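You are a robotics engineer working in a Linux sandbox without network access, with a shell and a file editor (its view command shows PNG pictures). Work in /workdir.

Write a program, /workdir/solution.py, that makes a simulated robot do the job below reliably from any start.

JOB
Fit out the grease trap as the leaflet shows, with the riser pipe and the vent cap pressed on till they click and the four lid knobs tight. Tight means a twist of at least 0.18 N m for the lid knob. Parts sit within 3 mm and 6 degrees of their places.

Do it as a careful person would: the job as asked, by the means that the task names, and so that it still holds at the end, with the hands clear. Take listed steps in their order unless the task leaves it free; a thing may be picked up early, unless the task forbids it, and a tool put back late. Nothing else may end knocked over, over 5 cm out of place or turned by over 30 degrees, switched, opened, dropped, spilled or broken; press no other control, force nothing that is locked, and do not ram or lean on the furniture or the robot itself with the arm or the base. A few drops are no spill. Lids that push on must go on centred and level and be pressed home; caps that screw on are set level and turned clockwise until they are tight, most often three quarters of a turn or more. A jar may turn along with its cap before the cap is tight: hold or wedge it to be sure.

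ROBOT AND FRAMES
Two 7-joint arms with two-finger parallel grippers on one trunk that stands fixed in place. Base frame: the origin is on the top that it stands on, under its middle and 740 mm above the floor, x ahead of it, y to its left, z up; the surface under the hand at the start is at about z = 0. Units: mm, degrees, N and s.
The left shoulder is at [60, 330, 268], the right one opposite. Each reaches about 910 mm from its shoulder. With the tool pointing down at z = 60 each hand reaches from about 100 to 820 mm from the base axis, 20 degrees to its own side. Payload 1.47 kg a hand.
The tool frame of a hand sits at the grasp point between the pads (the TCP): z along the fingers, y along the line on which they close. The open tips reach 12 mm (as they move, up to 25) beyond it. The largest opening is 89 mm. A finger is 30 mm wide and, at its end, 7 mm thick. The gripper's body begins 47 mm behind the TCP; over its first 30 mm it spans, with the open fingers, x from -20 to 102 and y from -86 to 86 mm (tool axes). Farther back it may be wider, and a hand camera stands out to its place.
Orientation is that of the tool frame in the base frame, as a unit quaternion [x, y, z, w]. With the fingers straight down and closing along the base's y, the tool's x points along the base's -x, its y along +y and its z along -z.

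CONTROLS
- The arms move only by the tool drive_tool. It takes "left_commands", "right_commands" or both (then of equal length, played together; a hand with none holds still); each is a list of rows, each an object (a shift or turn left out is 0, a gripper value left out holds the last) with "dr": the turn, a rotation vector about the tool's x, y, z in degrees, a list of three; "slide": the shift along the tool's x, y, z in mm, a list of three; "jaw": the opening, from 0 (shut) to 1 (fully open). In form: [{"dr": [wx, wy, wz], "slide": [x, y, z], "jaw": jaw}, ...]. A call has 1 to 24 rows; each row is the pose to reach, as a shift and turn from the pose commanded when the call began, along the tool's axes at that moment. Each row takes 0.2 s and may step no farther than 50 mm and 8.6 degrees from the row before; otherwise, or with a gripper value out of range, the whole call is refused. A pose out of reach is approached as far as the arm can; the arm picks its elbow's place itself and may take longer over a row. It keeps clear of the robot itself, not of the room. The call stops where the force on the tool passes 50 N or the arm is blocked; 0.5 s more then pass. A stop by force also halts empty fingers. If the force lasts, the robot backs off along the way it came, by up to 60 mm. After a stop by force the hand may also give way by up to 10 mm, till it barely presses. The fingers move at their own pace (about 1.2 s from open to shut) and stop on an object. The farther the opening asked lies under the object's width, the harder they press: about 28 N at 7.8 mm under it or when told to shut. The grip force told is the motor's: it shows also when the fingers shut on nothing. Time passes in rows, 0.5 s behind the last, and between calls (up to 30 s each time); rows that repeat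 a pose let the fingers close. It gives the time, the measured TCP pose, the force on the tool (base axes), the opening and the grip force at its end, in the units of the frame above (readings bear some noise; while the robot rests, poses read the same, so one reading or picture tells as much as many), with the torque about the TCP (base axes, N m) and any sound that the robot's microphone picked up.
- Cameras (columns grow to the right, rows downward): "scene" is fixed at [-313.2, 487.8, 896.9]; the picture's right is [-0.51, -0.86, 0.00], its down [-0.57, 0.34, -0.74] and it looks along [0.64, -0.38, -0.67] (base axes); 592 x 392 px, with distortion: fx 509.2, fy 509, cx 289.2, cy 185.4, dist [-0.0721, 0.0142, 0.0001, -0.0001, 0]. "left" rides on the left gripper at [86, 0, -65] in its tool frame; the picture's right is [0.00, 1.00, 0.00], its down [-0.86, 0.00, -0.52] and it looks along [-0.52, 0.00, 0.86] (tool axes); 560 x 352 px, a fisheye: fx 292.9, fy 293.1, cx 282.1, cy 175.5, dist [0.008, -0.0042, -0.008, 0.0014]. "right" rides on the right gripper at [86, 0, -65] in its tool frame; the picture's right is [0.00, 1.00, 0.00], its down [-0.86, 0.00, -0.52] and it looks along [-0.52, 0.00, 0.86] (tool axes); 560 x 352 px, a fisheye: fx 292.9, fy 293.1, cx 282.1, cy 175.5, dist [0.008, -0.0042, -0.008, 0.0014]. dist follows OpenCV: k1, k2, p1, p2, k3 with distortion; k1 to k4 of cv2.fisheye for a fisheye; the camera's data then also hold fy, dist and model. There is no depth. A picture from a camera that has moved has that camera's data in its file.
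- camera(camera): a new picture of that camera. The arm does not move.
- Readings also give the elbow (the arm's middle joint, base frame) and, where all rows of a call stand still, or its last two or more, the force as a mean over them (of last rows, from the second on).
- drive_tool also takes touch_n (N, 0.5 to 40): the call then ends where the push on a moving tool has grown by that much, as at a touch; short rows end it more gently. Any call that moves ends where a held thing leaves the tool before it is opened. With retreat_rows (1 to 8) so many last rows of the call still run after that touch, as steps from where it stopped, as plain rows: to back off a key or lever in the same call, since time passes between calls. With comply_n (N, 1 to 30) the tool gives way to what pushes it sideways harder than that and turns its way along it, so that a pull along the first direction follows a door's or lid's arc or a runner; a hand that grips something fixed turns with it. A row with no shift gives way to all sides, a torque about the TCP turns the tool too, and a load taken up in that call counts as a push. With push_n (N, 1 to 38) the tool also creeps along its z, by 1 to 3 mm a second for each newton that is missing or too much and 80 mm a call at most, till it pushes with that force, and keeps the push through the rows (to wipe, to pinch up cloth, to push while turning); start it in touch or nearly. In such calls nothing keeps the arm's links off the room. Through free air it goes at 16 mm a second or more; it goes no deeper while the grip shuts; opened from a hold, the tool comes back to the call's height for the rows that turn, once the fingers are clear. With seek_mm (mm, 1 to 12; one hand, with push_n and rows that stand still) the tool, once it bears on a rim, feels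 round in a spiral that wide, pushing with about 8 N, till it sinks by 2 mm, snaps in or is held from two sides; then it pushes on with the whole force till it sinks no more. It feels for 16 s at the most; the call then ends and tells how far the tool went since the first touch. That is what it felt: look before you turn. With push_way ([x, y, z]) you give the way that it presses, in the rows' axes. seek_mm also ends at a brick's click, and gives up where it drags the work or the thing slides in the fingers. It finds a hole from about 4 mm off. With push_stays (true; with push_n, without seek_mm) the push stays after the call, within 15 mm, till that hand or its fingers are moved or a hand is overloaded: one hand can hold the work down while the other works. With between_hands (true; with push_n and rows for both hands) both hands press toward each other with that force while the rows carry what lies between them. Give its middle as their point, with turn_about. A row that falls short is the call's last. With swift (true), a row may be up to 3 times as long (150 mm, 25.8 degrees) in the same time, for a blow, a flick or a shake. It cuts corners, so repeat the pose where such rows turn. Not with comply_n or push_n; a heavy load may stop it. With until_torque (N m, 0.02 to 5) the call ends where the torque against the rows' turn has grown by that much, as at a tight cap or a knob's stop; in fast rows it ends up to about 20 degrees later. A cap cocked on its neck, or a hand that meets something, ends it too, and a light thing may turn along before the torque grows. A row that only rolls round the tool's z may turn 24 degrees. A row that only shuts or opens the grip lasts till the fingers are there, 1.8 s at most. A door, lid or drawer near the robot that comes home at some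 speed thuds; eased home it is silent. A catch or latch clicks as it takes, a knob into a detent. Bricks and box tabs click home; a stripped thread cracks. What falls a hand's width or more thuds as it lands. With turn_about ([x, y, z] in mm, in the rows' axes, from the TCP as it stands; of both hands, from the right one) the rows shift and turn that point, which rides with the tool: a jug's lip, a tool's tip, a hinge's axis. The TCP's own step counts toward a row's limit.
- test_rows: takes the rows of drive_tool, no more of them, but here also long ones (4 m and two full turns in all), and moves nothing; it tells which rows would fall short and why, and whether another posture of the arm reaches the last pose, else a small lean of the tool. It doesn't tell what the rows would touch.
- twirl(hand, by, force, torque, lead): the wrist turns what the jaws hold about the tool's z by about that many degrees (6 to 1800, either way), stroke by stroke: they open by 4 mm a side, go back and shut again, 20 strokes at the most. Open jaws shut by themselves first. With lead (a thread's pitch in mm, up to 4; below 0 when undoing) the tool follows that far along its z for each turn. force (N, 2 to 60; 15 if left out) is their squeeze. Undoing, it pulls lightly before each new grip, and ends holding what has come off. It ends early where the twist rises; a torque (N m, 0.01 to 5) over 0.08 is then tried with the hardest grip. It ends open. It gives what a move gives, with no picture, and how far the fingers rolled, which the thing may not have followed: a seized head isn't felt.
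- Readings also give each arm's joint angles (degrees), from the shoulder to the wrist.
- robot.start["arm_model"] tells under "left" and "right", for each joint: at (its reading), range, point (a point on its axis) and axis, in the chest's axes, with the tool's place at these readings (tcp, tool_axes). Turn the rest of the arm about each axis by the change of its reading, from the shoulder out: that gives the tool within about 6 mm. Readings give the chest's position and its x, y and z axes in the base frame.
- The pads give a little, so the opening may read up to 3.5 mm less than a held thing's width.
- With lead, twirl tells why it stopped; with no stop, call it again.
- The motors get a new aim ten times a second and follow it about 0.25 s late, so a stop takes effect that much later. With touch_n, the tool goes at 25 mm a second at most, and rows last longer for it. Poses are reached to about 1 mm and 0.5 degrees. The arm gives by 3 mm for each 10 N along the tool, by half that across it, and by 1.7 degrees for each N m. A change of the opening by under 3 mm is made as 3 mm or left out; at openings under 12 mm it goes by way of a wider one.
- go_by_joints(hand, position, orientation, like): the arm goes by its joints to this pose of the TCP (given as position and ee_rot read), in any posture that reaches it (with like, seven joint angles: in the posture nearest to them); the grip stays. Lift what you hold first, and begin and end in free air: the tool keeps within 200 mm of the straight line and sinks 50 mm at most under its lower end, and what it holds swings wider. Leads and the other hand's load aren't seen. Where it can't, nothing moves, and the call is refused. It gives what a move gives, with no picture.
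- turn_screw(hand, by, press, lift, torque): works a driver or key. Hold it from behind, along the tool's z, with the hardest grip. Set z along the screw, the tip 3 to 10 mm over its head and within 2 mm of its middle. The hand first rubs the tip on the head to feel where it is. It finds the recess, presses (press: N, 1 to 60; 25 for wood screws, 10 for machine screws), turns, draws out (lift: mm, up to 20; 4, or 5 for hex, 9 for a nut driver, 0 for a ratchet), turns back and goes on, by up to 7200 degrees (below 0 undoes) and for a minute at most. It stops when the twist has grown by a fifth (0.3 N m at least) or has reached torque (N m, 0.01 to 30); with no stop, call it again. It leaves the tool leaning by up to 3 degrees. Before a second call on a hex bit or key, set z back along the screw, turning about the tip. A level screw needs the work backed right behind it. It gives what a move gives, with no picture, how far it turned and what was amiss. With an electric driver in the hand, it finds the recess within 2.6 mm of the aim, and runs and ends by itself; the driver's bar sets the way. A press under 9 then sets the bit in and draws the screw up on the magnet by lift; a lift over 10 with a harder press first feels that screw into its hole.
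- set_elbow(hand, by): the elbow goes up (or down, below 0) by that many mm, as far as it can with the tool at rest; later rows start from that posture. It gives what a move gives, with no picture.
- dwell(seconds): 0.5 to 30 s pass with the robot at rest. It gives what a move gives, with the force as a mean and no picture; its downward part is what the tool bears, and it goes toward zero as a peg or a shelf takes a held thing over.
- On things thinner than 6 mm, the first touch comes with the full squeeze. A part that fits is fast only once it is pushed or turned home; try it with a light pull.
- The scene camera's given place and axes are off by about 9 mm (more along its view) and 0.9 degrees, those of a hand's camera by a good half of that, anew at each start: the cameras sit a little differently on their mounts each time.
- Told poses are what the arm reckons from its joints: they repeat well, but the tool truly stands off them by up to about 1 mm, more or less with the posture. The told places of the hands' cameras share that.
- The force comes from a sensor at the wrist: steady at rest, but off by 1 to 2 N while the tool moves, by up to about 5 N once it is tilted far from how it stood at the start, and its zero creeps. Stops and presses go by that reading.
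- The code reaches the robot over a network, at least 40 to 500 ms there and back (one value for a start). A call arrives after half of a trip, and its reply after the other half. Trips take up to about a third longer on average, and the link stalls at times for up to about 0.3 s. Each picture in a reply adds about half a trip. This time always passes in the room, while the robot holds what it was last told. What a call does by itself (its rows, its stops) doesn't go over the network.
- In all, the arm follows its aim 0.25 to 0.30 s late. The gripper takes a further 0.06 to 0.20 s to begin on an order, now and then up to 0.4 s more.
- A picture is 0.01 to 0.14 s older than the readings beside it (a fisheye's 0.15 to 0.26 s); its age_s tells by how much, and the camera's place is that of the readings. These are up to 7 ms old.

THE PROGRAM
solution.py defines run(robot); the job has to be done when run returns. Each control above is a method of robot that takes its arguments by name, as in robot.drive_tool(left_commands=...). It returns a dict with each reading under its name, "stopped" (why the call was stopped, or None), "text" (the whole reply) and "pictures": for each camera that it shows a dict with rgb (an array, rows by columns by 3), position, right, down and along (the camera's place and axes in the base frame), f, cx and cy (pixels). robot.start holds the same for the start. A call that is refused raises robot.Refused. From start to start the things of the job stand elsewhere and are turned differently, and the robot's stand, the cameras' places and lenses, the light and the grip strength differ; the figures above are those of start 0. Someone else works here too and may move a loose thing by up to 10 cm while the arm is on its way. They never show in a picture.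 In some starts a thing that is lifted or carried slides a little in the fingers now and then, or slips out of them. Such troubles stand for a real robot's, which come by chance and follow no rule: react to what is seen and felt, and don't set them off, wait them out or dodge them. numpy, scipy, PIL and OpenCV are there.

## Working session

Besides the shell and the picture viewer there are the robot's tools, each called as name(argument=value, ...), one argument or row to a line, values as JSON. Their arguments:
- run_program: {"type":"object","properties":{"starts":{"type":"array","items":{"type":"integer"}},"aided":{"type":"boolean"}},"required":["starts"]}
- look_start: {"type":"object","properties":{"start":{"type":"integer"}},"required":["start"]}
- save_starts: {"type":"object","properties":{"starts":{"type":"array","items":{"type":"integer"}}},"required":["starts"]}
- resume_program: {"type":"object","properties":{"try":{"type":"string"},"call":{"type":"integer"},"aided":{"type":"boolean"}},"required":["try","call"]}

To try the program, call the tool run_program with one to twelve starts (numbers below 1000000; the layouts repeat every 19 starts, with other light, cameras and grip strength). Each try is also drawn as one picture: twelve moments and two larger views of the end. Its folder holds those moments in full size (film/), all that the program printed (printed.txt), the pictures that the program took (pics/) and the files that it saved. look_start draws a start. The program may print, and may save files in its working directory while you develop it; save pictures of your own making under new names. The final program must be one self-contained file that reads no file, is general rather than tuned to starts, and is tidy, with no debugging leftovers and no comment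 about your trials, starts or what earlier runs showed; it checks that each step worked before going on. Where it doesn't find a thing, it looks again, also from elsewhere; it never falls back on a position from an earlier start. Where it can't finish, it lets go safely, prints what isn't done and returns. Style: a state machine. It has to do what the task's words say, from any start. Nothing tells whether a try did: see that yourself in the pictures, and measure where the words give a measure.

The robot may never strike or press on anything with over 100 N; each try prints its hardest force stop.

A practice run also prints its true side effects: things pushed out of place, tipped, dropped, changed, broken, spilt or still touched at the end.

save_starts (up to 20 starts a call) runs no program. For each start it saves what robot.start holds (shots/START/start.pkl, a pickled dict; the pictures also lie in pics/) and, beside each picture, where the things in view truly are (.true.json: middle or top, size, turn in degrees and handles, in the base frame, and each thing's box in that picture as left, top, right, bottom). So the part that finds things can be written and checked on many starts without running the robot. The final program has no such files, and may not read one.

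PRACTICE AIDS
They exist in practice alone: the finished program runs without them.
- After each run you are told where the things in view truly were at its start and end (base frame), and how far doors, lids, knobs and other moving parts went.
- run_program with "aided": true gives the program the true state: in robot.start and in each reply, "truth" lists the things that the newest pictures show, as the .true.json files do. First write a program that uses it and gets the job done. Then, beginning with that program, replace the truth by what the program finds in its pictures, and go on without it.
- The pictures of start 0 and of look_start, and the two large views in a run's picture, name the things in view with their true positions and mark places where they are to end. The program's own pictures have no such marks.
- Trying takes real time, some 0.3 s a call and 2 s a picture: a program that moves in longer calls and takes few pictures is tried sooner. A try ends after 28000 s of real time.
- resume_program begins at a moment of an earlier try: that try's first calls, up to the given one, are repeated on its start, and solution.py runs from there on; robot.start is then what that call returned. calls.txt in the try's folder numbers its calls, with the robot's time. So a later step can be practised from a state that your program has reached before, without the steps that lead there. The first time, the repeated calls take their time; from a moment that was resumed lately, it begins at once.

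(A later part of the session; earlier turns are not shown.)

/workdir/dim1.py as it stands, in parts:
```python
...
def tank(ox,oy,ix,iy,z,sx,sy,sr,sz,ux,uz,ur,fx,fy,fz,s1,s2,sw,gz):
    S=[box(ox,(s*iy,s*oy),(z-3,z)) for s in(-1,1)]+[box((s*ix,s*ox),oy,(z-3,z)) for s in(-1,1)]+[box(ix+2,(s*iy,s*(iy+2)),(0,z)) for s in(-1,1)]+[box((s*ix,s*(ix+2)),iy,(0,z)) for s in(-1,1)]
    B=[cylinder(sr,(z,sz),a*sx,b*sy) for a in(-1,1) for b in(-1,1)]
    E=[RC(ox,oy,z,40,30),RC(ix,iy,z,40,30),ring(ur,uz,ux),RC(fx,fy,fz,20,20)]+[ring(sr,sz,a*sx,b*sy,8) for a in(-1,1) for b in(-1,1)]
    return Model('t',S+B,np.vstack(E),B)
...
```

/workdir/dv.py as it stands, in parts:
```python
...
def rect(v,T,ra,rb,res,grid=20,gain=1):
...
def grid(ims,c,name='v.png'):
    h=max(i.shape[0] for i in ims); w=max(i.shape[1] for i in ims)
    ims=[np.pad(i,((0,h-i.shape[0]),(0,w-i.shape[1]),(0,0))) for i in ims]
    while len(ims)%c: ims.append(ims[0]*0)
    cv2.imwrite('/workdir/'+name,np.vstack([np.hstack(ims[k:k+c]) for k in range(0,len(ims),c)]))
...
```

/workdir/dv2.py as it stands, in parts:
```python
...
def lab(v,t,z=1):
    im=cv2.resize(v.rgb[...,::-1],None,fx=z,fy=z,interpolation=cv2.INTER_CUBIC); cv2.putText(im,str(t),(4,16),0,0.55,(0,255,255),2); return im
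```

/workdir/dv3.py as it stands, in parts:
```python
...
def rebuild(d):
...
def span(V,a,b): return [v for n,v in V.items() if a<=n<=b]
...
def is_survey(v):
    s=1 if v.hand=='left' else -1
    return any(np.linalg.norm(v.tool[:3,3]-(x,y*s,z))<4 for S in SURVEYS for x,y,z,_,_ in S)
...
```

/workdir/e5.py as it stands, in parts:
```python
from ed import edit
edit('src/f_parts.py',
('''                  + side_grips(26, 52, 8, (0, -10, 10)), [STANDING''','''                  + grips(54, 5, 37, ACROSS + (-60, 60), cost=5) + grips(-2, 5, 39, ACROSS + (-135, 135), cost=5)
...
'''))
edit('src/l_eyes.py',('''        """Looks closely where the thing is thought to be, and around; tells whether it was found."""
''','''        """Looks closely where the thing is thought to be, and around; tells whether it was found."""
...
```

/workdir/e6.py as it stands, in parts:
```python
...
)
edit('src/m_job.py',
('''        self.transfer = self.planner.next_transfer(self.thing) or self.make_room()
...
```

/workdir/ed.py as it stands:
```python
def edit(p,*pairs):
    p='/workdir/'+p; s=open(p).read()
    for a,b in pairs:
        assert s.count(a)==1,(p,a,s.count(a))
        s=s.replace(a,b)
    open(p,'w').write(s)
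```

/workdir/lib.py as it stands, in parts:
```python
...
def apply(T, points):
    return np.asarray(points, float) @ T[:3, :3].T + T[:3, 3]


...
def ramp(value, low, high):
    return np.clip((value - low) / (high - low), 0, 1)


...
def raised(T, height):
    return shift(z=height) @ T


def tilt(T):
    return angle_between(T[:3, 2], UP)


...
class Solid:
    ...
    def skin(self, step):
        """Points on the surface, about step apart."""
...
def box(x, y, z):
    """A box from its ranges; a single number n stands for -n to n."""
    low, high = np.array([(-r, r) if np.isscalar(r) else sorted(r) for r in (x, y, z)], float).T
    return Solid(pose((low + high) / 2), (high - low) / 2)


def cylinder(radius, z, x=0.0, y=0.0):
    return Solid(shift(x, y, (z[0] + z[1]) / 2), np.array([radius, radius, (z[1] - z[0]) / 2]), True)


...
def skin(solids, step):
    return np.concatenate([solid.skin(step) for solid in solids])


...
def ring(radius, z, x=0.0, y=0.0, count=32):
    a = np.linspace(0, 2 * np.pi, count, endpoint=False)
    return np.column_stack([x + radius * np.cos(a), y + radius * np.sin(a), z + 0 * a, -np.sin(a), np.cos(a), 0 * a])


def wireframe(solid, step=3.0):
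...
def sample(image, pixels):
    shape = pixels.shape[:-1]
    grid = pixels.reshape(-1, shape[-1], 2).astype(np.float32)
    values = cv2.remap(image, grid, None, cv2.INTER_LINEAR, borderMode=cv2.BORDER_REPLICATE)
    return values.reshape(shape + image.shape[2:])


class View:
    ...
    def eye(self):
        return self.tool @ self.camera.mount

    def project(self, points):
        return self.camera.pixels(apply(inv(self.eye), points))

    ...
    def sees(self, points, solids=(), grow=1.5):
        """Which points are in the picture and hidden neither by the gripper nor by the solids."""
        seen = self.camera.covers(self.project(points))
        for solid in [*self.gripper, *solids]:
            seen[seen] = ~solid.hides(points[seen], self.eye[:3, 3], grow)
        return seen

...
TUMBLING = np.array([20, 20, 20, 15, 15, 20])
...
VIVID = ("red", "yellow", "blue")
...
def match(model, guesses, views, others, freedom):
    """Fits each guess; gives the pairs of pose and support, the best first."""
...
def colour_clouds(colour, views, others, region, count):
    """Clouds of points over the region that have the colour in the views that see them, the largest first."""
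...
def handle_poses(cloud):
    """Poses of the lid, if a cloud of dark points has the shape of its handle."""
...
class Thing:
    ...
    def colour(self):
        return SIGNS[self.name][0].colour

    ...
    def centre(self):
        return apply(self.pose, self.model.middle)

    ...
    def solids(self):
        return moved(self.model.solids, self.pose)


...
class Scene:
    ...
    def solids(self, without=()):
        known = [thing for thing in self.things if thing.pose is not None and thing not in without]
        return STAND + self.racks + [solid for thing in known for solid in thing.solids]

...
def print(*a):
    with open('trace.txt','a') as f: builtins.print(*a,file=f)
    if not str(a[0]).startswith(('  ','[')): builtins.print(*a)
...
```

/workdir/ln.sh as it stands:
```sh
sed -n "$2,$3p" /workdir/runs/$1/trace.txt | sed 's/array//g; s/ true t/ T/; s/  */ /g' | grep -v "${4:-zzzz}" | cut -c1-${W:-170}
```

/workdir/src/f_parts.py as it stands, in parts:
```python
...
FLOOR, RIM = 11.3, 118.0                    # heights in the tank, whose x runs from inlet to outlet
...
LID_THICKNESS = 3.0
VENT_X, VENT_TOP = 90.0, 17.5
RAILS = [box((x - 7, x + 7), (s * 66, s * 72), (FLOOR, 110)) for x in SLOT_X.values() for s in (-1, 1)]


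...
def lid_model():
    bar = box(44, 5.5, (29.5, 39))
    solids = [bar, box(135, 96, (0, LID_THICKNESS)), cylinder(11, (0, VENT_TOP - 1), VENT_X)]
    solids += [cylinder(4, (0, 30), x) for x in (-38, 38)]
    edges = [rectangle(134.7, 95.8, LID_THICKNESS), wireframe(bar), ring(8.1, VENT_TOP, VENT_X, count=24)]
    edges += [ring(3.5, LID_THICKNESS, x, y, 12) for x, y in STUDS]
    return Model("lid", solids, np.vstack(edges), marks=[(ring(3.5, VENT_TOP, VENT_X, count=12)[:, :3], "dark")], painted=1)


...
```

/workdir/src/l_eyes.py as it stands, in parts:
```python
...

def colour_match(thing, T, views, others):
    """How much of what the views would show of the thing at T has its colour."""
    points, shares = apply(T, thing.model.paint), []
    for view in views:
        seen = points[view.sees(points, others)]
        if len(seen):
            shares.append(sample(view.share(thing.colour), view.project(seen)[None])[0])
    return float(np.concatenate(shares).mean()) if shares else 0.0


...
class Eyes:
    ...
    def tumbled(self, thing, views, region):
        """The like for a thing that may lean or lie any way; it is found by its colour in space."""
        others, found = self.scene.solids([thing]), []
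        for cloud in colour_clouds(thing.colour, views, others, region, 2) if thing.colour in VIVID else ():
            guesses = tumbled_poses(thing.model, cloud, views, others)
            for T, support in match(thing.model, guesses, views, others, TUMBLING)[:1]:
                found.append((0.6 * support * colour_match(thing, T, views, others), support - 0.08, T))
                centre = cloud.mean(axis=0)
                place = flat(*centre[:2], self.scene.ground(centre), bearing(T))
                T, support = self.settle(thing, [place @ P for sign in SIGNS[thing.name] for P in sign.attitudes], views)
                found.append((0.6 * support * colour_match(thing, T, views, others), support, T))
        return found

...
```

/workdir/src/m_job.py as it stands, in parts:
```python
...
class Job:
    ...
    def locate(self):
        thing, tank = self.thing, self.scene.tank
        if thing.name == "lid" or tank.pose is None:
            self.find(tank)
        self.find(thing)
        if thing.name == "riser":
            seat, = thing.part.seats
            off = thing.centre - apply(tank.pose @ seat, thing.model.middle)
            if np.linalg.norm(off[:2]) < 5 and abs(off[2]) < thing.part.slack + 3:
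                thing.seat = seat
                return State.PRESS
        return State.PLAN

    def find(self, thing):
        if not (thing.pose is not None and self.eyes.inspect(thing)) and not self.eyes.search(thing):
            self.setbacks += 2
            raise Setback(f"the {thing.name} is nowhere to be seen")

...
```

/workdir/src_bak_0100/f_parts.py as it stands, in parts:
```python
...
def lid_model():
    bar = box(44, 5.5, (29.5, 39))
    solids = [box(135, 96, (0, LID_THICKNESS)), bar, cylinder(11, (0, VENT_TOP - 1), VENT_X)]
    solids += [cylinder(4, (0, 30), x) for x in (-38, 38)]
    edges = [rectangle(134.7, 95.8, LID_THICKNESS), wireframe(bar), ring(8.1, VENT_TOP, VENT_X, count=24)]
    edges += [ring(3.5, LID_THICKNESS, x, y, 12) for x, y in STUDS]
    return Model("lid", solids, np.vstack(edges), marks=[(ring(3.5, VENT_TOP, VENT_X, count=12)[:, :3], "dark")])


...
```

```bash
cd /workdir; for s in 138 139 142 145 150; do echo == $s; grep -A300 "DROPPED knob" runs/045_start$s/trace.txt | grep -vE "RECOVER|refit|way |load |gripped" | head -26 | cut -c1-190; done
```

```text
== 138
DROPPED knob share 0.27 [350.  99. 240.]
Setback in INSERT: dropped on purpose
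[583 t1329 cpu297] LOCATE knob
   593 inspect knob [(0.33, 0.56), (0.3, 0.51), (0.0, 0.0), (0.02, 0.29), (0.02, 0.28), (0.03, 0.07), (0.02, 0.05), (0.0, 0.0), (0.0, 0.0), (0.03, 0.06), (0.03, 0.05), ((0.05), 0.14), ((0.09
   593 inspect cap [(0.63, 0.74), (0.44, 0.74)] at [241.2 112.8  17.2] t0.0 err [ 0.2 -0.2 -0.8] true t0
   593 inspect knob [(0.55, 0.71), (0.01, 0.14)] at [197.4 216.5  17.3] t1.5 err [-0.6 -0.5 -0.7] true t0
   593 inspect knob [(0.46, 0.69), (0.07, 0.24)] at [177.1  69.3  18. ] t0.0 err [0.1 0.3 0. ] true t0
   599 inspect knob [(0.31, 0.51), (0.24, 0.51)] at [276.1 161.4  21.5] t90.0 err [ 0.1 -0.6  0.5] true t90
[599 t1359 cpu306] PLAN knob
   plan knob right lean 90 w 20 cost 18.3 (6.6 1.5) op 29 31 spot [278.  36.  22.] tilt 89
[599 t1359 cpu365] PICK knob
Setback in PICK: the hand met something above the knob
[608 t1409 cpu365] LOCATE knob
   614 inspect knob [(0.2, 0.34), (0.27, 0.59)] at [276.5 162.4  21.5] t90.0 err [0.5 0.4 0.5] true t90
[614 t1422 cpu366] PLAN knob
   plan knob right lean 90 w 20 cost 17.7 (6.4 1.1) op 39 31 spot [268.  26.  22.] tilt 89
[614 t1422 cpu419] PICK knob
Setback in PICK: the hand met something above the knob
[623 t1470 cpu419] LOCATE knob
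   629 inspect knob [(0.33, 0.55), (0.26, 0.55)] at [277.4 163.   21.5] t90.0 err [ 0.4 -0.   0.5] true t90
[629 t1479 cpu420] PLAN knob
   plan knob left lean 90 w 20 cost 18.0 (6.3 1.0) op 39 31 spot [268.  26.  22.] tilt 89
[629 t1479 cpu470] PICK knob
Setback in PICK: the hand met something above the knob
[642 t1539 cpu470] LOCATE knob
   648 inspect knob [(0.3, 0.49), (0.24, 0.5)] at [276.5 162.6  21.5] t90.0 err [-0.5 -0.4  0.5] true t90
== 139
DROPPED knob share 0.50 [186. 655. 191.]
Setback in SET_DOWN: dropped on purpose
[1001 t2393 cpu2011] LOCATE knob
   1011 inspect knob [(0.53, 0.64), (0.4, 0.73), (0.0, 0.08), (0.0, 0.0), (0.0, 0.0), (0.2, 0.36), (0.04, 0.08), (0.0, 0.0), (0.0, 0.0), (0.0, 0.18), (0.05, 0.1), ((0.07), 0.23), ((0.17), 0.
   1011 inspect knob [(0.53, 0.64), (0.02, 0.26)] at [290.9 675.5  18. ] t180.0 err [-0.1  0.5  0. ] true t180
   1017 inspect knob [(0.47, 0.7), (0.33, 0.7)] at [202.9 708.7  18. ] t0.0 err [-0.1  0.7  0. ] true t0
[1017 t2428 cpu2020] PLAN knob
   plan knob left lean 30 w 27 cost 10.6 (4.4 3.2) op 46 38 spot [232. 686.  30.] tilt 89
[1017 t2428 cpu3074] PICK knob
[1027 t2480 cpu3074] SET_DOWN knob
   1032 set down left -2.6 
[1035 t2502 cpu3075] LOCATE knob
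   1042 inspect knob [(0.41, 0.48), (0.11, 0.22)] at [237.3 688.7  18. ] t0.0 err [ 0.3  2.7 -2. ] true t55
[1042 t2512 cpu3076] PLAN knob
   plan knob left lean 30 w 27 cost 9.8 (3.6 3.2) op 46 38 spot [232. 674.  30.] tilt 89
[1042 t2512 cpu3878] PICK knob
[1052 t2559 cpu3878] SET_DOWN knob
   1057 set down left -1.7 
[1060 t2582 cpu3879] LOCATE knob
   1067 inspect knob [(0.41, 0.51), (0.05, 0.16)] at [227.7 693.6  18. ] t180.0 err [0.7 0.6 0. ] true t180
[1067 t2591 cpu3879] PLAN knob
   plan knob left lean 128 w 27 cost 21.1 (5.2 3.1) op 46 38 spot [232. 694.  30.] tilt 89
[1067 t2591 cpu3935] PICK knob
[1077 t2643 cpu3935] SET_DOWN knob
   1082 set down left -2.9 
[1085 t2663 cpu3936] LOCATE knob
== 142
DROPPED knob share 0.37 [344.  97. 234.]
Setback in SET_DOWN: dropped on purpose
[952 t1898 cpu363] LOCATE basket
   959 inspect basket [(0.28, 0.43), (0.27, 0.5)] at [538.4 114.8  57.6] t6.0 err [17.4 -8.2 16.6] true t85 dyaw -34.5
[959 t1907 cpu365] PLAN basket
   plan basket left lean 90 w 12 cost 24.8 (5.0 9.9) op 19 19 spot [592. 252.   0.] tilt 0
[959 t1907 cpu366] PICK basket
Setback in PICK: the fingers did not get the basket properly
[973 t1934 cpu366] LOCATE basket
   980 inspect basket [(0.16, 0.25), (0.29, 0.54)] at [549.5 111.4  38.2] t95.1 err [ 28.5 -11.6  -2.8] true t85 dyaw -33.8
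[980 t1942 cpu368] PLAN basket
[980 t1942 cpu370] DRAG basket
   980 drag left (array([549.54, 111.44, 104.76]), 0, array([17.22, 41.57,  0.  ])) 
   987 dragged left (array([567.8, 151. ,  95.4]), array([-1.8, -4.4,  7. ]), '') 
[990 t1968 cpu370] LOCATE basket
   1000 inspect basket [(0.5, 0.75), (0.3, 0.55), (0.0, 0.12), (0.0, 0.27), (0.44, 0.67), (0.44, 0.75)] at [539.9 161.9  39.1] t86.4 err [-0.1 -0.1  0.1] true t86 dyaw -33.5
   1000 inspect knob [(0.0, 0.0), (0.0, 0.0), (0.0, 0.0), (0.0, 0.0), (0.0, 0.0), (0.0, 0.0), (0.0, 0.0), (0.1, 0.19), (0.11, 0.22), ((0.04), 0.15), ((0.04), 0.12), ((0.04), 0.12), ((0.06), 
   1006 inspect basket [(0.53, 0.69), (0.38, 0.67)] at [540.2 162.   39. ] t86.3 err [ 0.2 -0.  -0. ] true t86 dyaw -33.7
[1006 t2006 cpu380] PLAN basket
   plan basket left lean 90 w 12 cost 21.5 (1.7 9.9) op 19 19 spot [592. 252.   0.] tilt 0
[1006 t2006 cpu381] PICK basket
[1016 t2028 cpu381] SET_DOWN basket
   1022 set down left -0.1 
[1026 t2049 cpu381] LOCATE basket
   1033 inspect basket [(0.61, 0.68), (0.15, 0.3)] at [594.4 241.8  50.5] t0.0 err [ 0.4  0.8 -0.5] true t0 dyaw -0.0
[1033 t2060 cpu384] PLAN basket
== 145
DROPPED knob share 0.11 [242. 150. 241.]
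Setback in INSERT: dropped on purpose
[934 t2018 cpu268] LOCATE knob
   944 inspect knob [(0.4, 0.54), (0.1, 0.22), (0.0, 0.04), (0.0, 0.0), (0.0, 0.0), (0.04, 0.1), (0.04, 0.1), (0.07, 0.12), (0.08, 0.15), (0.24, 0.79), (0.24, 0.63), ((0.05), 0.19), ((0.04),
   950 inspect knob [(0.15, 0.33), (0.07, 0.24), (0.02, 0.04)] at [ 362.6 -307.8   21.5] t90.0 err [  63.6 -366.8    8.5] true t90
   959 inspect knob [(0.1, 0.31), (0.04, 0.11), (0.03, 0.07)] at [ 322.7 -295.9   13.5] t90.0 err [  23.7 -354.9    0.5] true t90
   1019 inspect knob [(0.51, 0.64), (0.36, 0.64), (0.07, 0.31), (0.08, 0.29), (0.1, 0.21), (0.1, 0.21), (0.07, 0.15), (0.16, 0.3), (0.0, 0.0), (0.0, 0.0), ((0.07), 0.04), ((0.09), 0.04), ((0
   1025 inspect knob [(0.44, 0.55), (0.3, 0.55)] at [200.2 254.6  18. ] t180.0 err [0.2 0.6 0. ] true t180
[1025 t2193 cpu283] PLAN knob
   plan knob right lean 128 w 27 cost 22.5 (6.1 3.1) op 46 38 spot [290. 168.  30.] tilt 89
[1025 t2193 cpu339] PICK knob
Setback in PICK: the knob is no longer where it was
== 150
DROPPED knob share 0.45 [359. -72. 225.]
Setback in INSERT: dropped on purpose
[1081 t2115 cpu372] LOCATE knob
```

```bash
cd /workdir; grep -A300 "DROPPED knob" runs/045_start138/trace.txt | grep -vE "RECOVER|way |load " | sed -n 9,80p | grep -E "refit|plan|Setb|grip|set d" | cut -c1-150; cat > t71.py <<'E'
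from dv3 import *
job,V=rebuild('045_start138'); vs=[v for v in V.values() if v.tool[2,3]<100 and np.linalg.norm(v.tool[:2,3]-(276,162))<60]; print([(v.n,v.hand,v.tool[:3,3].round(),int(180-tilt(v.tool))) for v in vs])
k=list(V).index(vs[0].n); vs=[V[list(V)[k-1]],V[list(V)[k-2]]]+vs[:4]
ims=[]
for v in vs:
    im=lab(v,v.n)
    for p in v.project(skin(job.scene.racks,5)): cv2.circle(im,tuple(p.round().astype(int)),0,(0,0,255))
    ims.append(im)
grid(ims,2)
E
python3 t71.py
```

```text
   593 refit knob (0.24, 0.49, 1.8) at [176.6  59.2  18. ] t0.0 err [-0.4 -9.8  0. ] true t0
   plan knob right lean 90 w 20 cost 18.3 (6.6 1.5) op 29 31 spot [278.  36.  22.] tilt 89
   604 refit knob (0.53, 0.8, 0.8) at [275.6 161.9  21.5] t90.0 err [-0.4 -0.1  0.5] true t90
Setback in PICK: the hand met something above the knob
   plan knob right lean 90 w 20 cost 17.7 (6.4 1.1) op 39 31 spot [268.  26.  22.] tilt 89
   619 refit knob (0.53, 0.84, 1.4) at [275.8 161.2  21.5] t90.0 err [-0.2 -0.8  0.5] true t90
Setback in PICK: the hand met something above the knob
   plan knob left lean 90 w 20 cost 18.0 (6.3 1.0) op 39 31 spot [268.  26.  22.] tilt 89
   638 refit knob (0.51, 0.86, 0.9) at [276.7 162.4  21.5] t90.0 err [-0.3 -0.6  0.5] true t90
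Setback in PICK: the hand met something above the knob
   plan knob left lean 90 w 20 cost 18.3 (7.1 1.0) op 39 31 spot [278.  36.  22.] tilt 89
   652 refit knob (0.52, 0.65, 1.9) at [274.9 162.2  21.5] t90.0 err [-2.1 -0.8  0.5] true t90
Setback in PICK: the hand met something above the knob
   plan knob left lean 90 w 20 cost 19.7 (8.5 1.0) op 29 31 spot [278.  36.  22.] tilt 89
   667 refit knob (0.51, 0.84, 1.1) at [276.9 164.3  21.5] t90.0 err [-0.1  1.3  0.5] true t90
Setback in PICK: the hand met something above the knob
   703 refit cap (0.69, 0.99, 1.0) at [241.6 113.8  17.2] t0.0 err [ 0.6 -0.2 -0.8] true t0
   703 refit knob (0.62, 0.73, 1.5) at [198.7 217.4  17.3] t1.5 err [-0.3 -0.6 -0.7] true t0
   703 refit knob (0.68, 0.66, 1.0) at [177.3  70.2  18. ] t0.0 err [-0.7  0.2  0. ] true t0
   plan knob right lean 90 w 20 cost 14.2 (2.0 1.5) op 39 31 spot [278.  36.  22.] tilt 89
[(657, 'right', array([270., 155.,  76.]), 19), (673, 'right', array([273., 159.,  76.]), 19), (693, 'left', array([269., 153.,  73.]), 34), (707, 'left', array([268., 153.,  72.]), 34), (723, 'left', array([279., 165.,  78.]), 10)]
```

View /workdir/v.png

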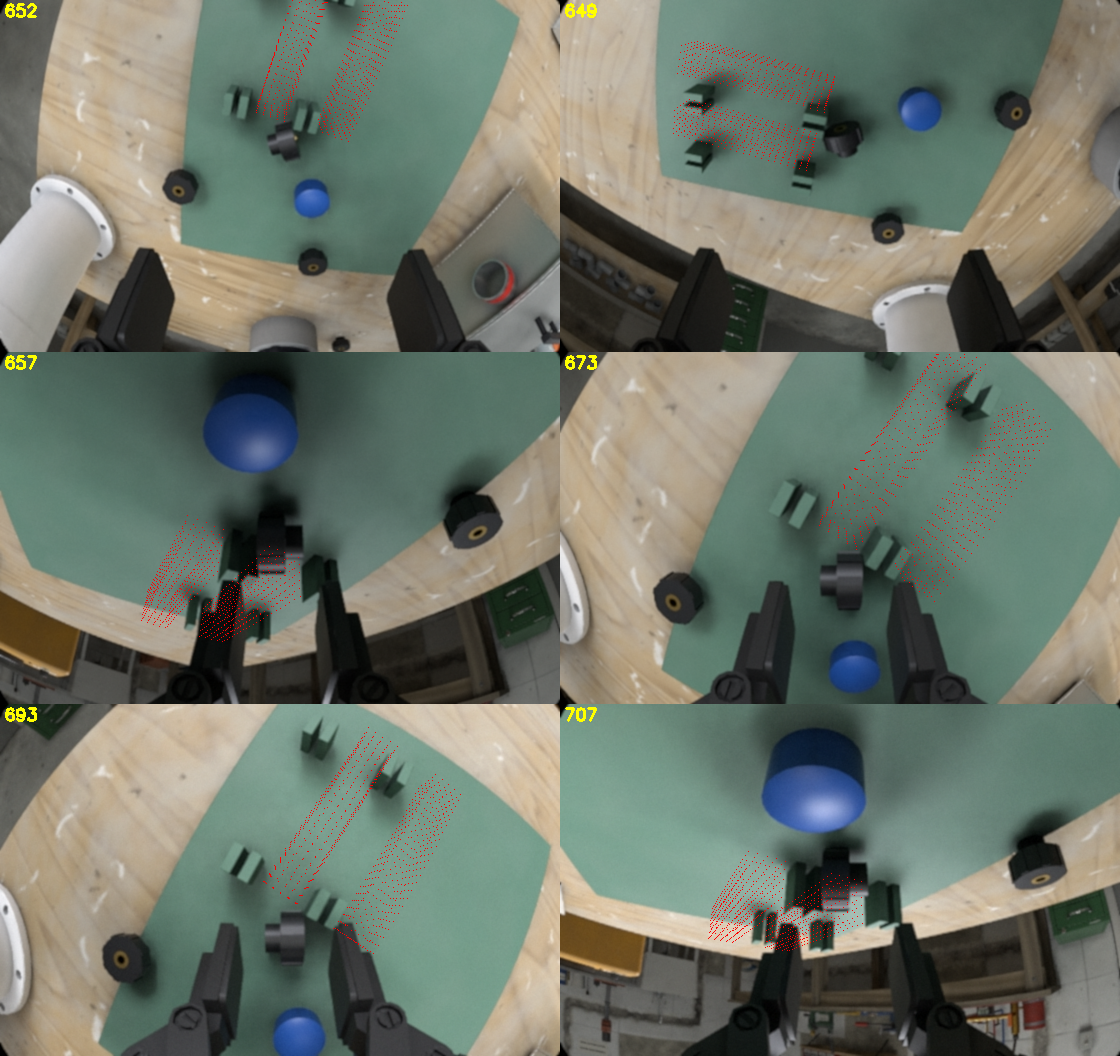

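```bash
cd /workdir; grep -E "stock (in|out)" runs/045_start138/trace.txt | cut -c1-150; cat > t71.py <<'E'
from dv3 import *
job,V=rebuild('045_start138'); sc=job.scene
print([r.frame[:3,3] for r in sc.racks])
c=sc.racks[0].frame; ims=[]
vs=[v for v in V.values() if v.tool[2,3]>180 and v.sees(np.array([c[:3,3]]))[0] and np.linalg.norm(v.eye[:2,3]-c[:2,3])<330]
print(len(vs)); vs=[vs[i] for i in np.linspace(0,len(vs)-1,20).astype(int)]
for v in vs:
    im=rect(v,raised(c,20),(-110,110),(110,-110),1,grid=50); cv2.putText(im,str(v.n),(4,210),0,.5,(0,255,255),2); ims.append(im)
grid(ims,5)
E
python3 t71.py
```

```text
   53 stock inlet baffle (0.4, 0.52) at [346.1 193.5  59. ] t0.0 err [-0.9 -1.5  0. ] true t0 dyaw 0.0
   53 stock outlet baffle (0.45, 0.55) at [356.2 146.5  57. ] t0.0 err [-0.8  0.5  0. ] true t0 dyaw -0.1
[array([347.13, 193.22,  20.5 ]), array([357.32, 146.33,  20.5 ])]
23
```

View /workdir/v.png

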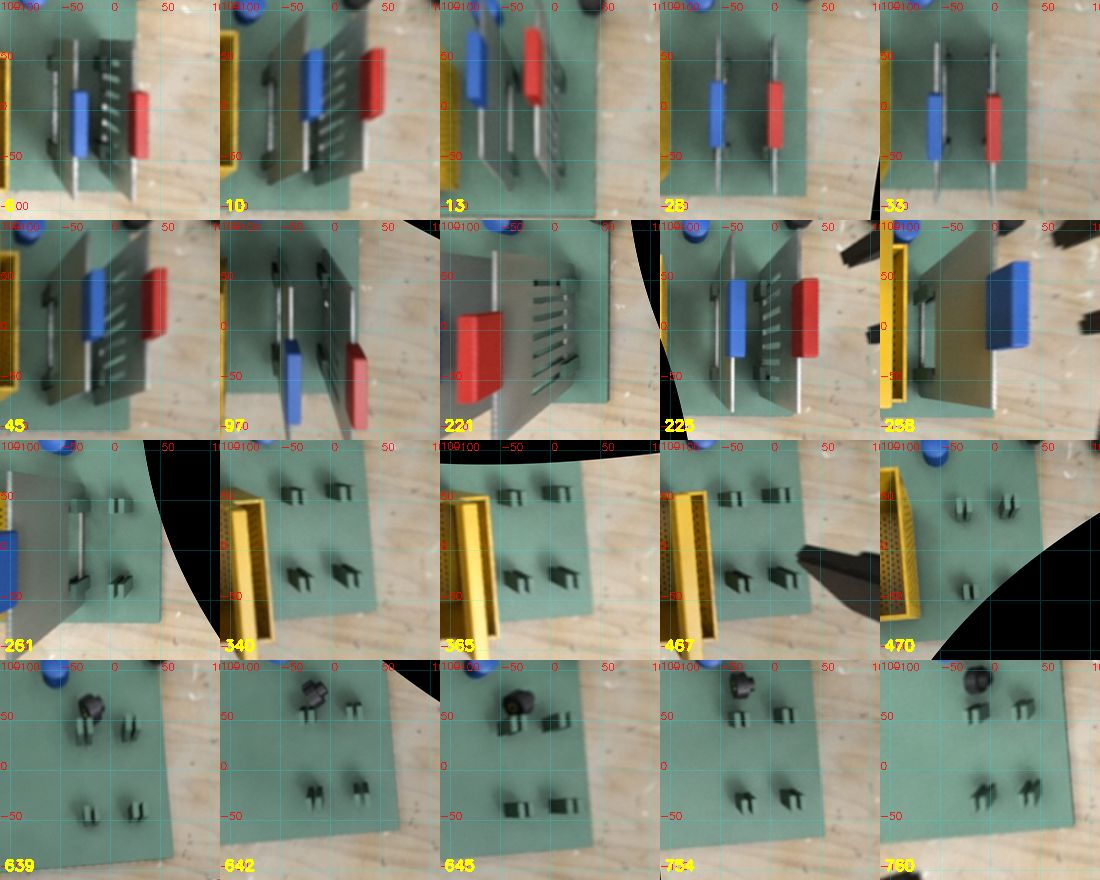

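```bash
cd /workdir; python3 - <<'E'
from ed import edit
edit('src/f_parts.py',
('''    solids = [bar, box(135, 96, (0, LID_THICKNESS)), cylinder(11, (0, VENT_TOP - 1), VENT_X)]''',
 '''    solids = [box(135, 96, (0, LID_THICKNESS)), HANDLE, cylinder(11, (0, VENT_TOP - 1), VENT_X)]'''),
('''    bar = box(44, 5.5, (29.5, 39))
''',''),
('''wireframe(bar), ring(8.1''','''wireframe(HANDLE), ring(8.1'''),
('''VENT_X, VENT_TOP = 90.0, 17.5
''','''VENT_X, VENT_TOP = 90.0, 17.5
HANDLE = box(44, 5.5, (29.5, 39))           # on the lid
'''),
(''', "dark")], painted=1)''',''', "dark")])'''))
edit('src/l_eyes.py',
('''def colour_match(thing, T, views, others):
    """How much of what the views would show of the thing at T has its colour."""
    points, shares = apply(T, thing.model.paint), []
    for view in views:
        seen = points[view.sees(points, others)]
        if len(seen):
            shares.append(sample(view.share(thing.colour), view.project(seen)[None])[0])
    return float(np.concatenate(shares).mean()) if shares else 0.0
''','''def colour_share(points, colour, views, others):
    """How much of what the views show at the points has the colour."""
    shares = []
    for view in views:
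        seen = points[view.sees(points, others)]
        if len(seen):
            shares.append(sample(view.share(colour), view.project(seen)[None])[0])
    return float(np.concatenate(shares).mean()) if shares else 0.0


def colour_match(thing, T, views, others):
    """How well the views bear out the thing's colour at T; the lid has to show its dark handle too."""
    share = colour_share(apply(T, thing.model.paint), thing.colour, views, others)
    if thing.name == "lid":
        share *= ramp(colour_share(apply(T, HANDLE.skin(6)), "dark", views, others), 0.1, 0.35)
    return share
'''),
('''        others, found = self.scene.solids([thing]), []
        for cloud in colour_clouds(thing.colour, views, others, region, 2) if thing.colour in VIVID else ():
''','''        others, found = self.scene.solids([thing]), []
        for cloud in colour_clouds("dark", views, others, region, 8) if thing.name == "lid" else ():
            for T, support in match(thing.model, handle_poses(cloud), views, others, TUMBLING)[:1]:
                found.append((0.6 * support * colour_match(thing, T, views, others), support, T))
        for cloud in colour_clouds(thing.colour, views, others, region, 2) if thing.colour in VIVID else ():
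'''))
edit('src/m_job.py',
('''        if thing.name == "lid" or tank.pose is None:
            self.find(tank)
        self.find(thing)
''','''        if tank.pose is None:
            self.find(tank)
        self.find(thing)
        if thing.name == "lid" and thing.centre[2] < RIM:
            self.find(tank)         # once the lid is in the hand, it hides the tank
'''))
E
for s in 133 139; do echo == $s; grep -B1 -A400 "DROPPED riser" runs/045_start$s/trace.txt | sed '/GAVE UP riser/q' | grep -vE "RECOVER|way |load |LOCATE|refit [^r]" | sed -E 's/\[\(.*\)\] at/ at/' | head -42 | cut -c1-170; done
```

```text
== 133
[70 t160 cpu44] INSERT riser
DROPPED riser share 0.41 [367. -94. 251.]
Setback in INSERT: dropped on purpose
   84 inspect riser  at [379.7  27.2  30. ] t90.0 err [ 1.7 -0.8  0. ] true t92
   91 inspect riser  at [378.5  28.5  30. ] t90.0 err [0.5 0.5 0. ] true t92
[91 t205 cpu51] PLAN riser
Setback in PLAN: no hand can take the riser as it lies
   99 inspect riser  at [378.3  28.7  30. ] t90.0 err [0.3 0.7 0. ] true t92
[99 t246 cpu75] PLAN riser
Setback in PLAN: no hand can take the riser as it lies
   107 inspect riser  at [378.5  28.8  30. ] t90.0 err [0.5 0.8 0. ] true t92
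[107 t289 cpu98] PLAN riser
Setback in PLAN: no hand can take the riser as it lies
   115 inspect riser  at [378.4  28.7  30. ] t90.0 err [0.4 0.7 0. ] true t92
[115 t327 cpu120] PLAN riser
Setback in PLAN: no hand can take the riser as it lies
   123 inspect riser  at [378.6  28.9  30. ] t90.0 err [0.6 0.9 0. ] true t92
[123 t366 cpu142] PLAN riser
Setback in PLAN: no hand can take the riser as it lies
   131 inspect riser  at [378.3  28.8  30. ] t90.0 err [0.3 0.8 0. ] true t92
[131 t406 cpu164] PLAN riser
Setback in PLAN: no hand can take the riser as it lies
   139 inspect riser  at [378.3  28.7  30. ] t90.0 err [0.3 0.7 0. ] true t92
[139 t446 cpu187] PLAN riser
Setback in PLAN: no hand can take the riser as it lies
   147 inspect riser  at [378.5  28.5  30. ] t90.0 err [0.5 0.5 0. ] true t92
[147 t486 cpu210] PLAN riser
Setback in PLAN: no hand can take the riser as it lies
   155 inspect riser  at [378.2  28.8  30. ] t90.0 err [0.2 0.8 0. ] true t92
[155 t525 cpu233] PLAN riser
Setback in PLAN: no hand can take the riser as it lies
[155 t525 cpu254] FINISH riser
GAVE UP riser [([378.0, 28.0, 30.0], 175.0, 92)]
== 139
[74 t166 cpu61] SET_DOWN riser
DROPPED riser share 0.14 [323. 486. 214.]
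Setback in SET_DOWN: dropped on purpose
   88 inspect riser  at [232.6 381.   19.3] t90.0 err [0.6 0.  0.3] true t92
   95 inspect riser  at [232.7 380.7  19.3] t90.0 err [ 0.7 -0.3  0.3] true t92
[95 t200 cpu68] PLAN riser
Setback in PLAN: no hand can take the riser as it lies
   102 inspect riser  at [232.7 380.6  19.3] t90.0 err [ 0.7 -0.4  0.3] true t92
[102 t219 cpu78] PLAN riser
Setback in PLAN: no hand can take the riser as it lies
   109 inspect riser  at [232.7 380.8  19.3] t90.0 err [ 0.7 -0.2  0.3] true t92
[109 t238 cpu88] PLAN riser
Setback in PLAN: no hand can take the riser as it lies
   116 inspect riser  at [232.9 380.8  19.3] t90.0 err [ 0.9 -0.2  0.3] true t92
[116 t257 cpu97] PLAN riser
Setback in PLAN: no hand can take the riser as it lies
   123 inspect riser  at [232.8 380.7  19.3] t90.0 err [ 0.8 -0.3  0.3] true t92
[123 t275 cpu107] PLAN riser
Setback in PLAN: no hand can take the riser as it lies
   131 inspect riser  at [232.9 380.4  19.3] t90.0 err [ 0.9 -0.6  0.3] true t92
[131 t294 cpu116] PLAN riser
Setback in PLAN: no hand can take the riser as it lies
   138 inspect riser  at [232.7 380.6  19.3] t90.0 err [ 0.7 -0.4  0.3] true t92
[138 t312 cpu124] PLAN riser
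Setback in PLAN: no hand can take the riser as it lies
   145 inspect riser  at [232.9 380.5  19.3] t90.0 err [ 0.9 -0.5  0.3] true t92
[145 t330 cpu133] PLAN riser
Setback in PLAN: no hand can take the riser as it lies
   151 inspect riser  at [232.8 380.2  19.3] t90.0 err [ 0.8 -0.8  0.3] true t92
[151 t348 cpu142] PLAN riser
Setback in PLAN: no hand can take the riser as it lies
[151 t348 cpu150] FINISH riser
GAVE UP riser [([232.0, 381.0, 19.0], 8.0, 92)]
```

```bash
cd /workdir; cat > t71.py <<'E'
from dv3 import *
ims=[]
def near(d,c,lo=0,hi=9999,n=1):
    job,V=rebuild('045_start'+d); c=np.array(c,float)
    vs=[v for v in span(V,lo,hi) if np.linalg.norm(v.project(c[None])[0]-(282,140))<45 and v.tool[2,3]>150]
    print(d,[v.n for v in vs][:30]); return vs
for d,c,pick in (('133',(378,28,30),4),('139',(232,381,19),4),('133',(525,-47,44),-2),('136',(348,-114,15),12),('139',(462,502,10),-2),('141',(472,-115,4),-2),('133',(378,236,41),-4),('136',(67,-177,51),-2),('139',(340,364,74),20)):
    vs=near(d,c); v=vs[pick if abs(pick)<len(vs) else -1]; ims.append(lab(v,d+' '+str(v.n)))
grid([cv2.resize(i,None,fx=.8,fy=.8,interpolation=cv2.INTER_AREA) for i in ims],3)
E
python3 t71.py
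```

```text
133 [11, 46, 110, 114, 119, 123, 129, 133, 138, 142, 147, 151, 156, 160, 165, 169, 174, 178, 183, 187, 212, 253, 256, 343]
139 [111, 115, 120, 123, 128, 131, 136, 139, 144, 147, 152, 156, 161, 164, 169, 172, 176, 179, 673, 1144]
133 [263, 266, 270, 273, 277, 280, 283, 287, 290, 293, 297, 300, 303, 306, 310, 313, 316, 319]
136 [63, 193, 273, 276, 280, 303, 306, 309, 312, 315, 333, 336, 339, 342, 345, 359, 362, 365, 369, 372, 386, 389, 392, 396, 399, 402, 405, 408, 411, 415]
139 [209, 215, 219, 233, 236, 240, 243, 246, 260, 264, 267, 270, 273, 287, 290, 294, 297, 300, 314, 317, 320, 324, 327, 341, 344, 347, 350, 353, 367, 370]
141 [346, 353, 356, 360, 373, 377, 380, 383, 387, 392, 396, 410, 413, 416, 419, 428, 432, 435, 438, 448, 451, 454, 457, 467, 470]
133 [369, 373, 376, 379, 382, 385, 388, 391, 394, 398, 401, 404, 407, 410, 413, 416, 419, 423, 426, 429, 432]
136 []Traceback (most recent call last):
  File "/workdir/t71.py", line 8, in <module>
    vs=near(d,c); v=vs[pick if abs(pick)<len(vs) else -1]; ims.append(lab(v,d+' '+str(v.n)))
                    ~~^^^^^^^^^^^^^^^^^^^^^^^^^^^^^^^^^^^
IndexError: list index out of range
```

View /workdir/v.png

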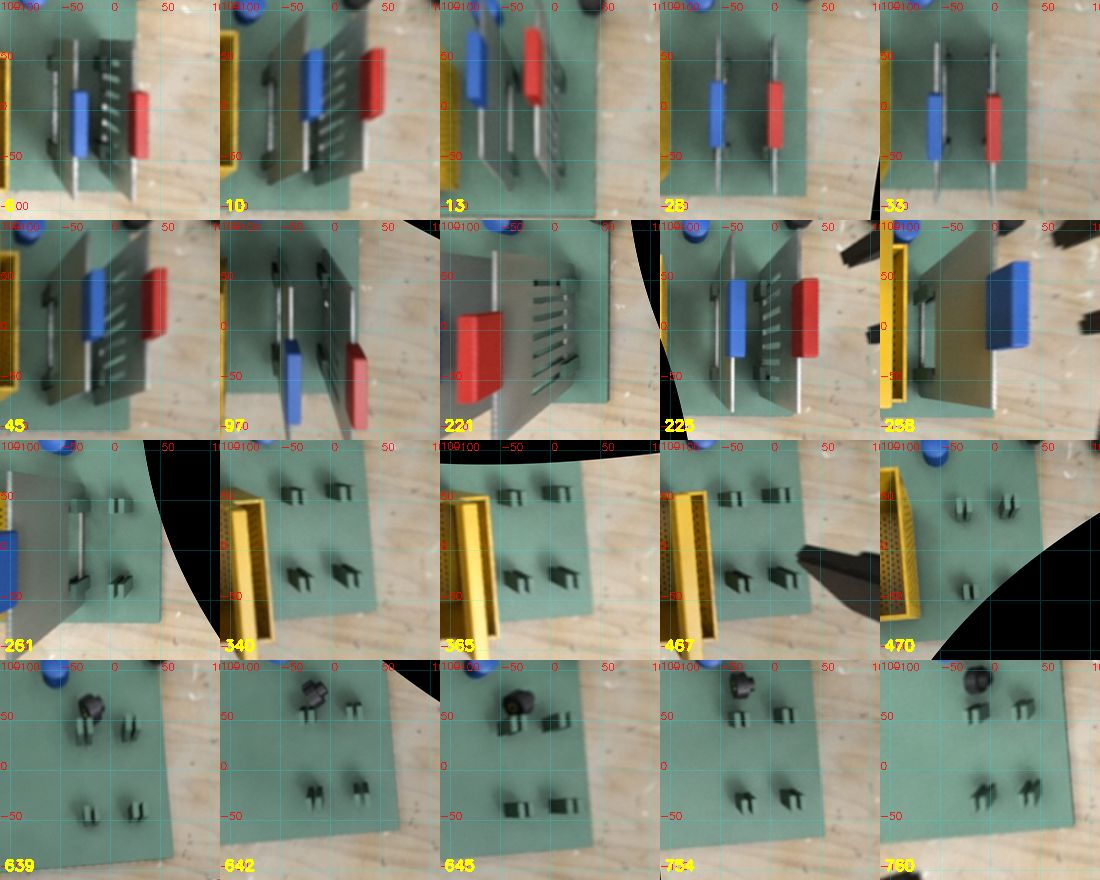

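```bash
cd /workdir; cat > t71.py <<'E'
from dv3 import *
ims=[]
for d,n in (('133',119),('139',120),('133',313),('136',342),('139',347),('141',413),('133',404),('139',0),('140',0)):
    job,V=rebuild('045_start'+d)
    if d=='140': v=[v for v in V.values() if not is_survey(v)][-2]
    elif n==0: v=[v for v in V.values() if np.linalg.norm(v.project(np.array([[340,364,74.]]))[0]-(282,140))<45 and 520<v.n<700][-3]
    else: v=V[n]
    ims.append(lab(v,d+' '+str(v.n)))
grid([cv2.resize(i,None,fx=.8,fy=.8,interpolation=cv2.INTER_AREA) for i in ims],3)
E
python3 t71.py
```

```text
(no output)
```

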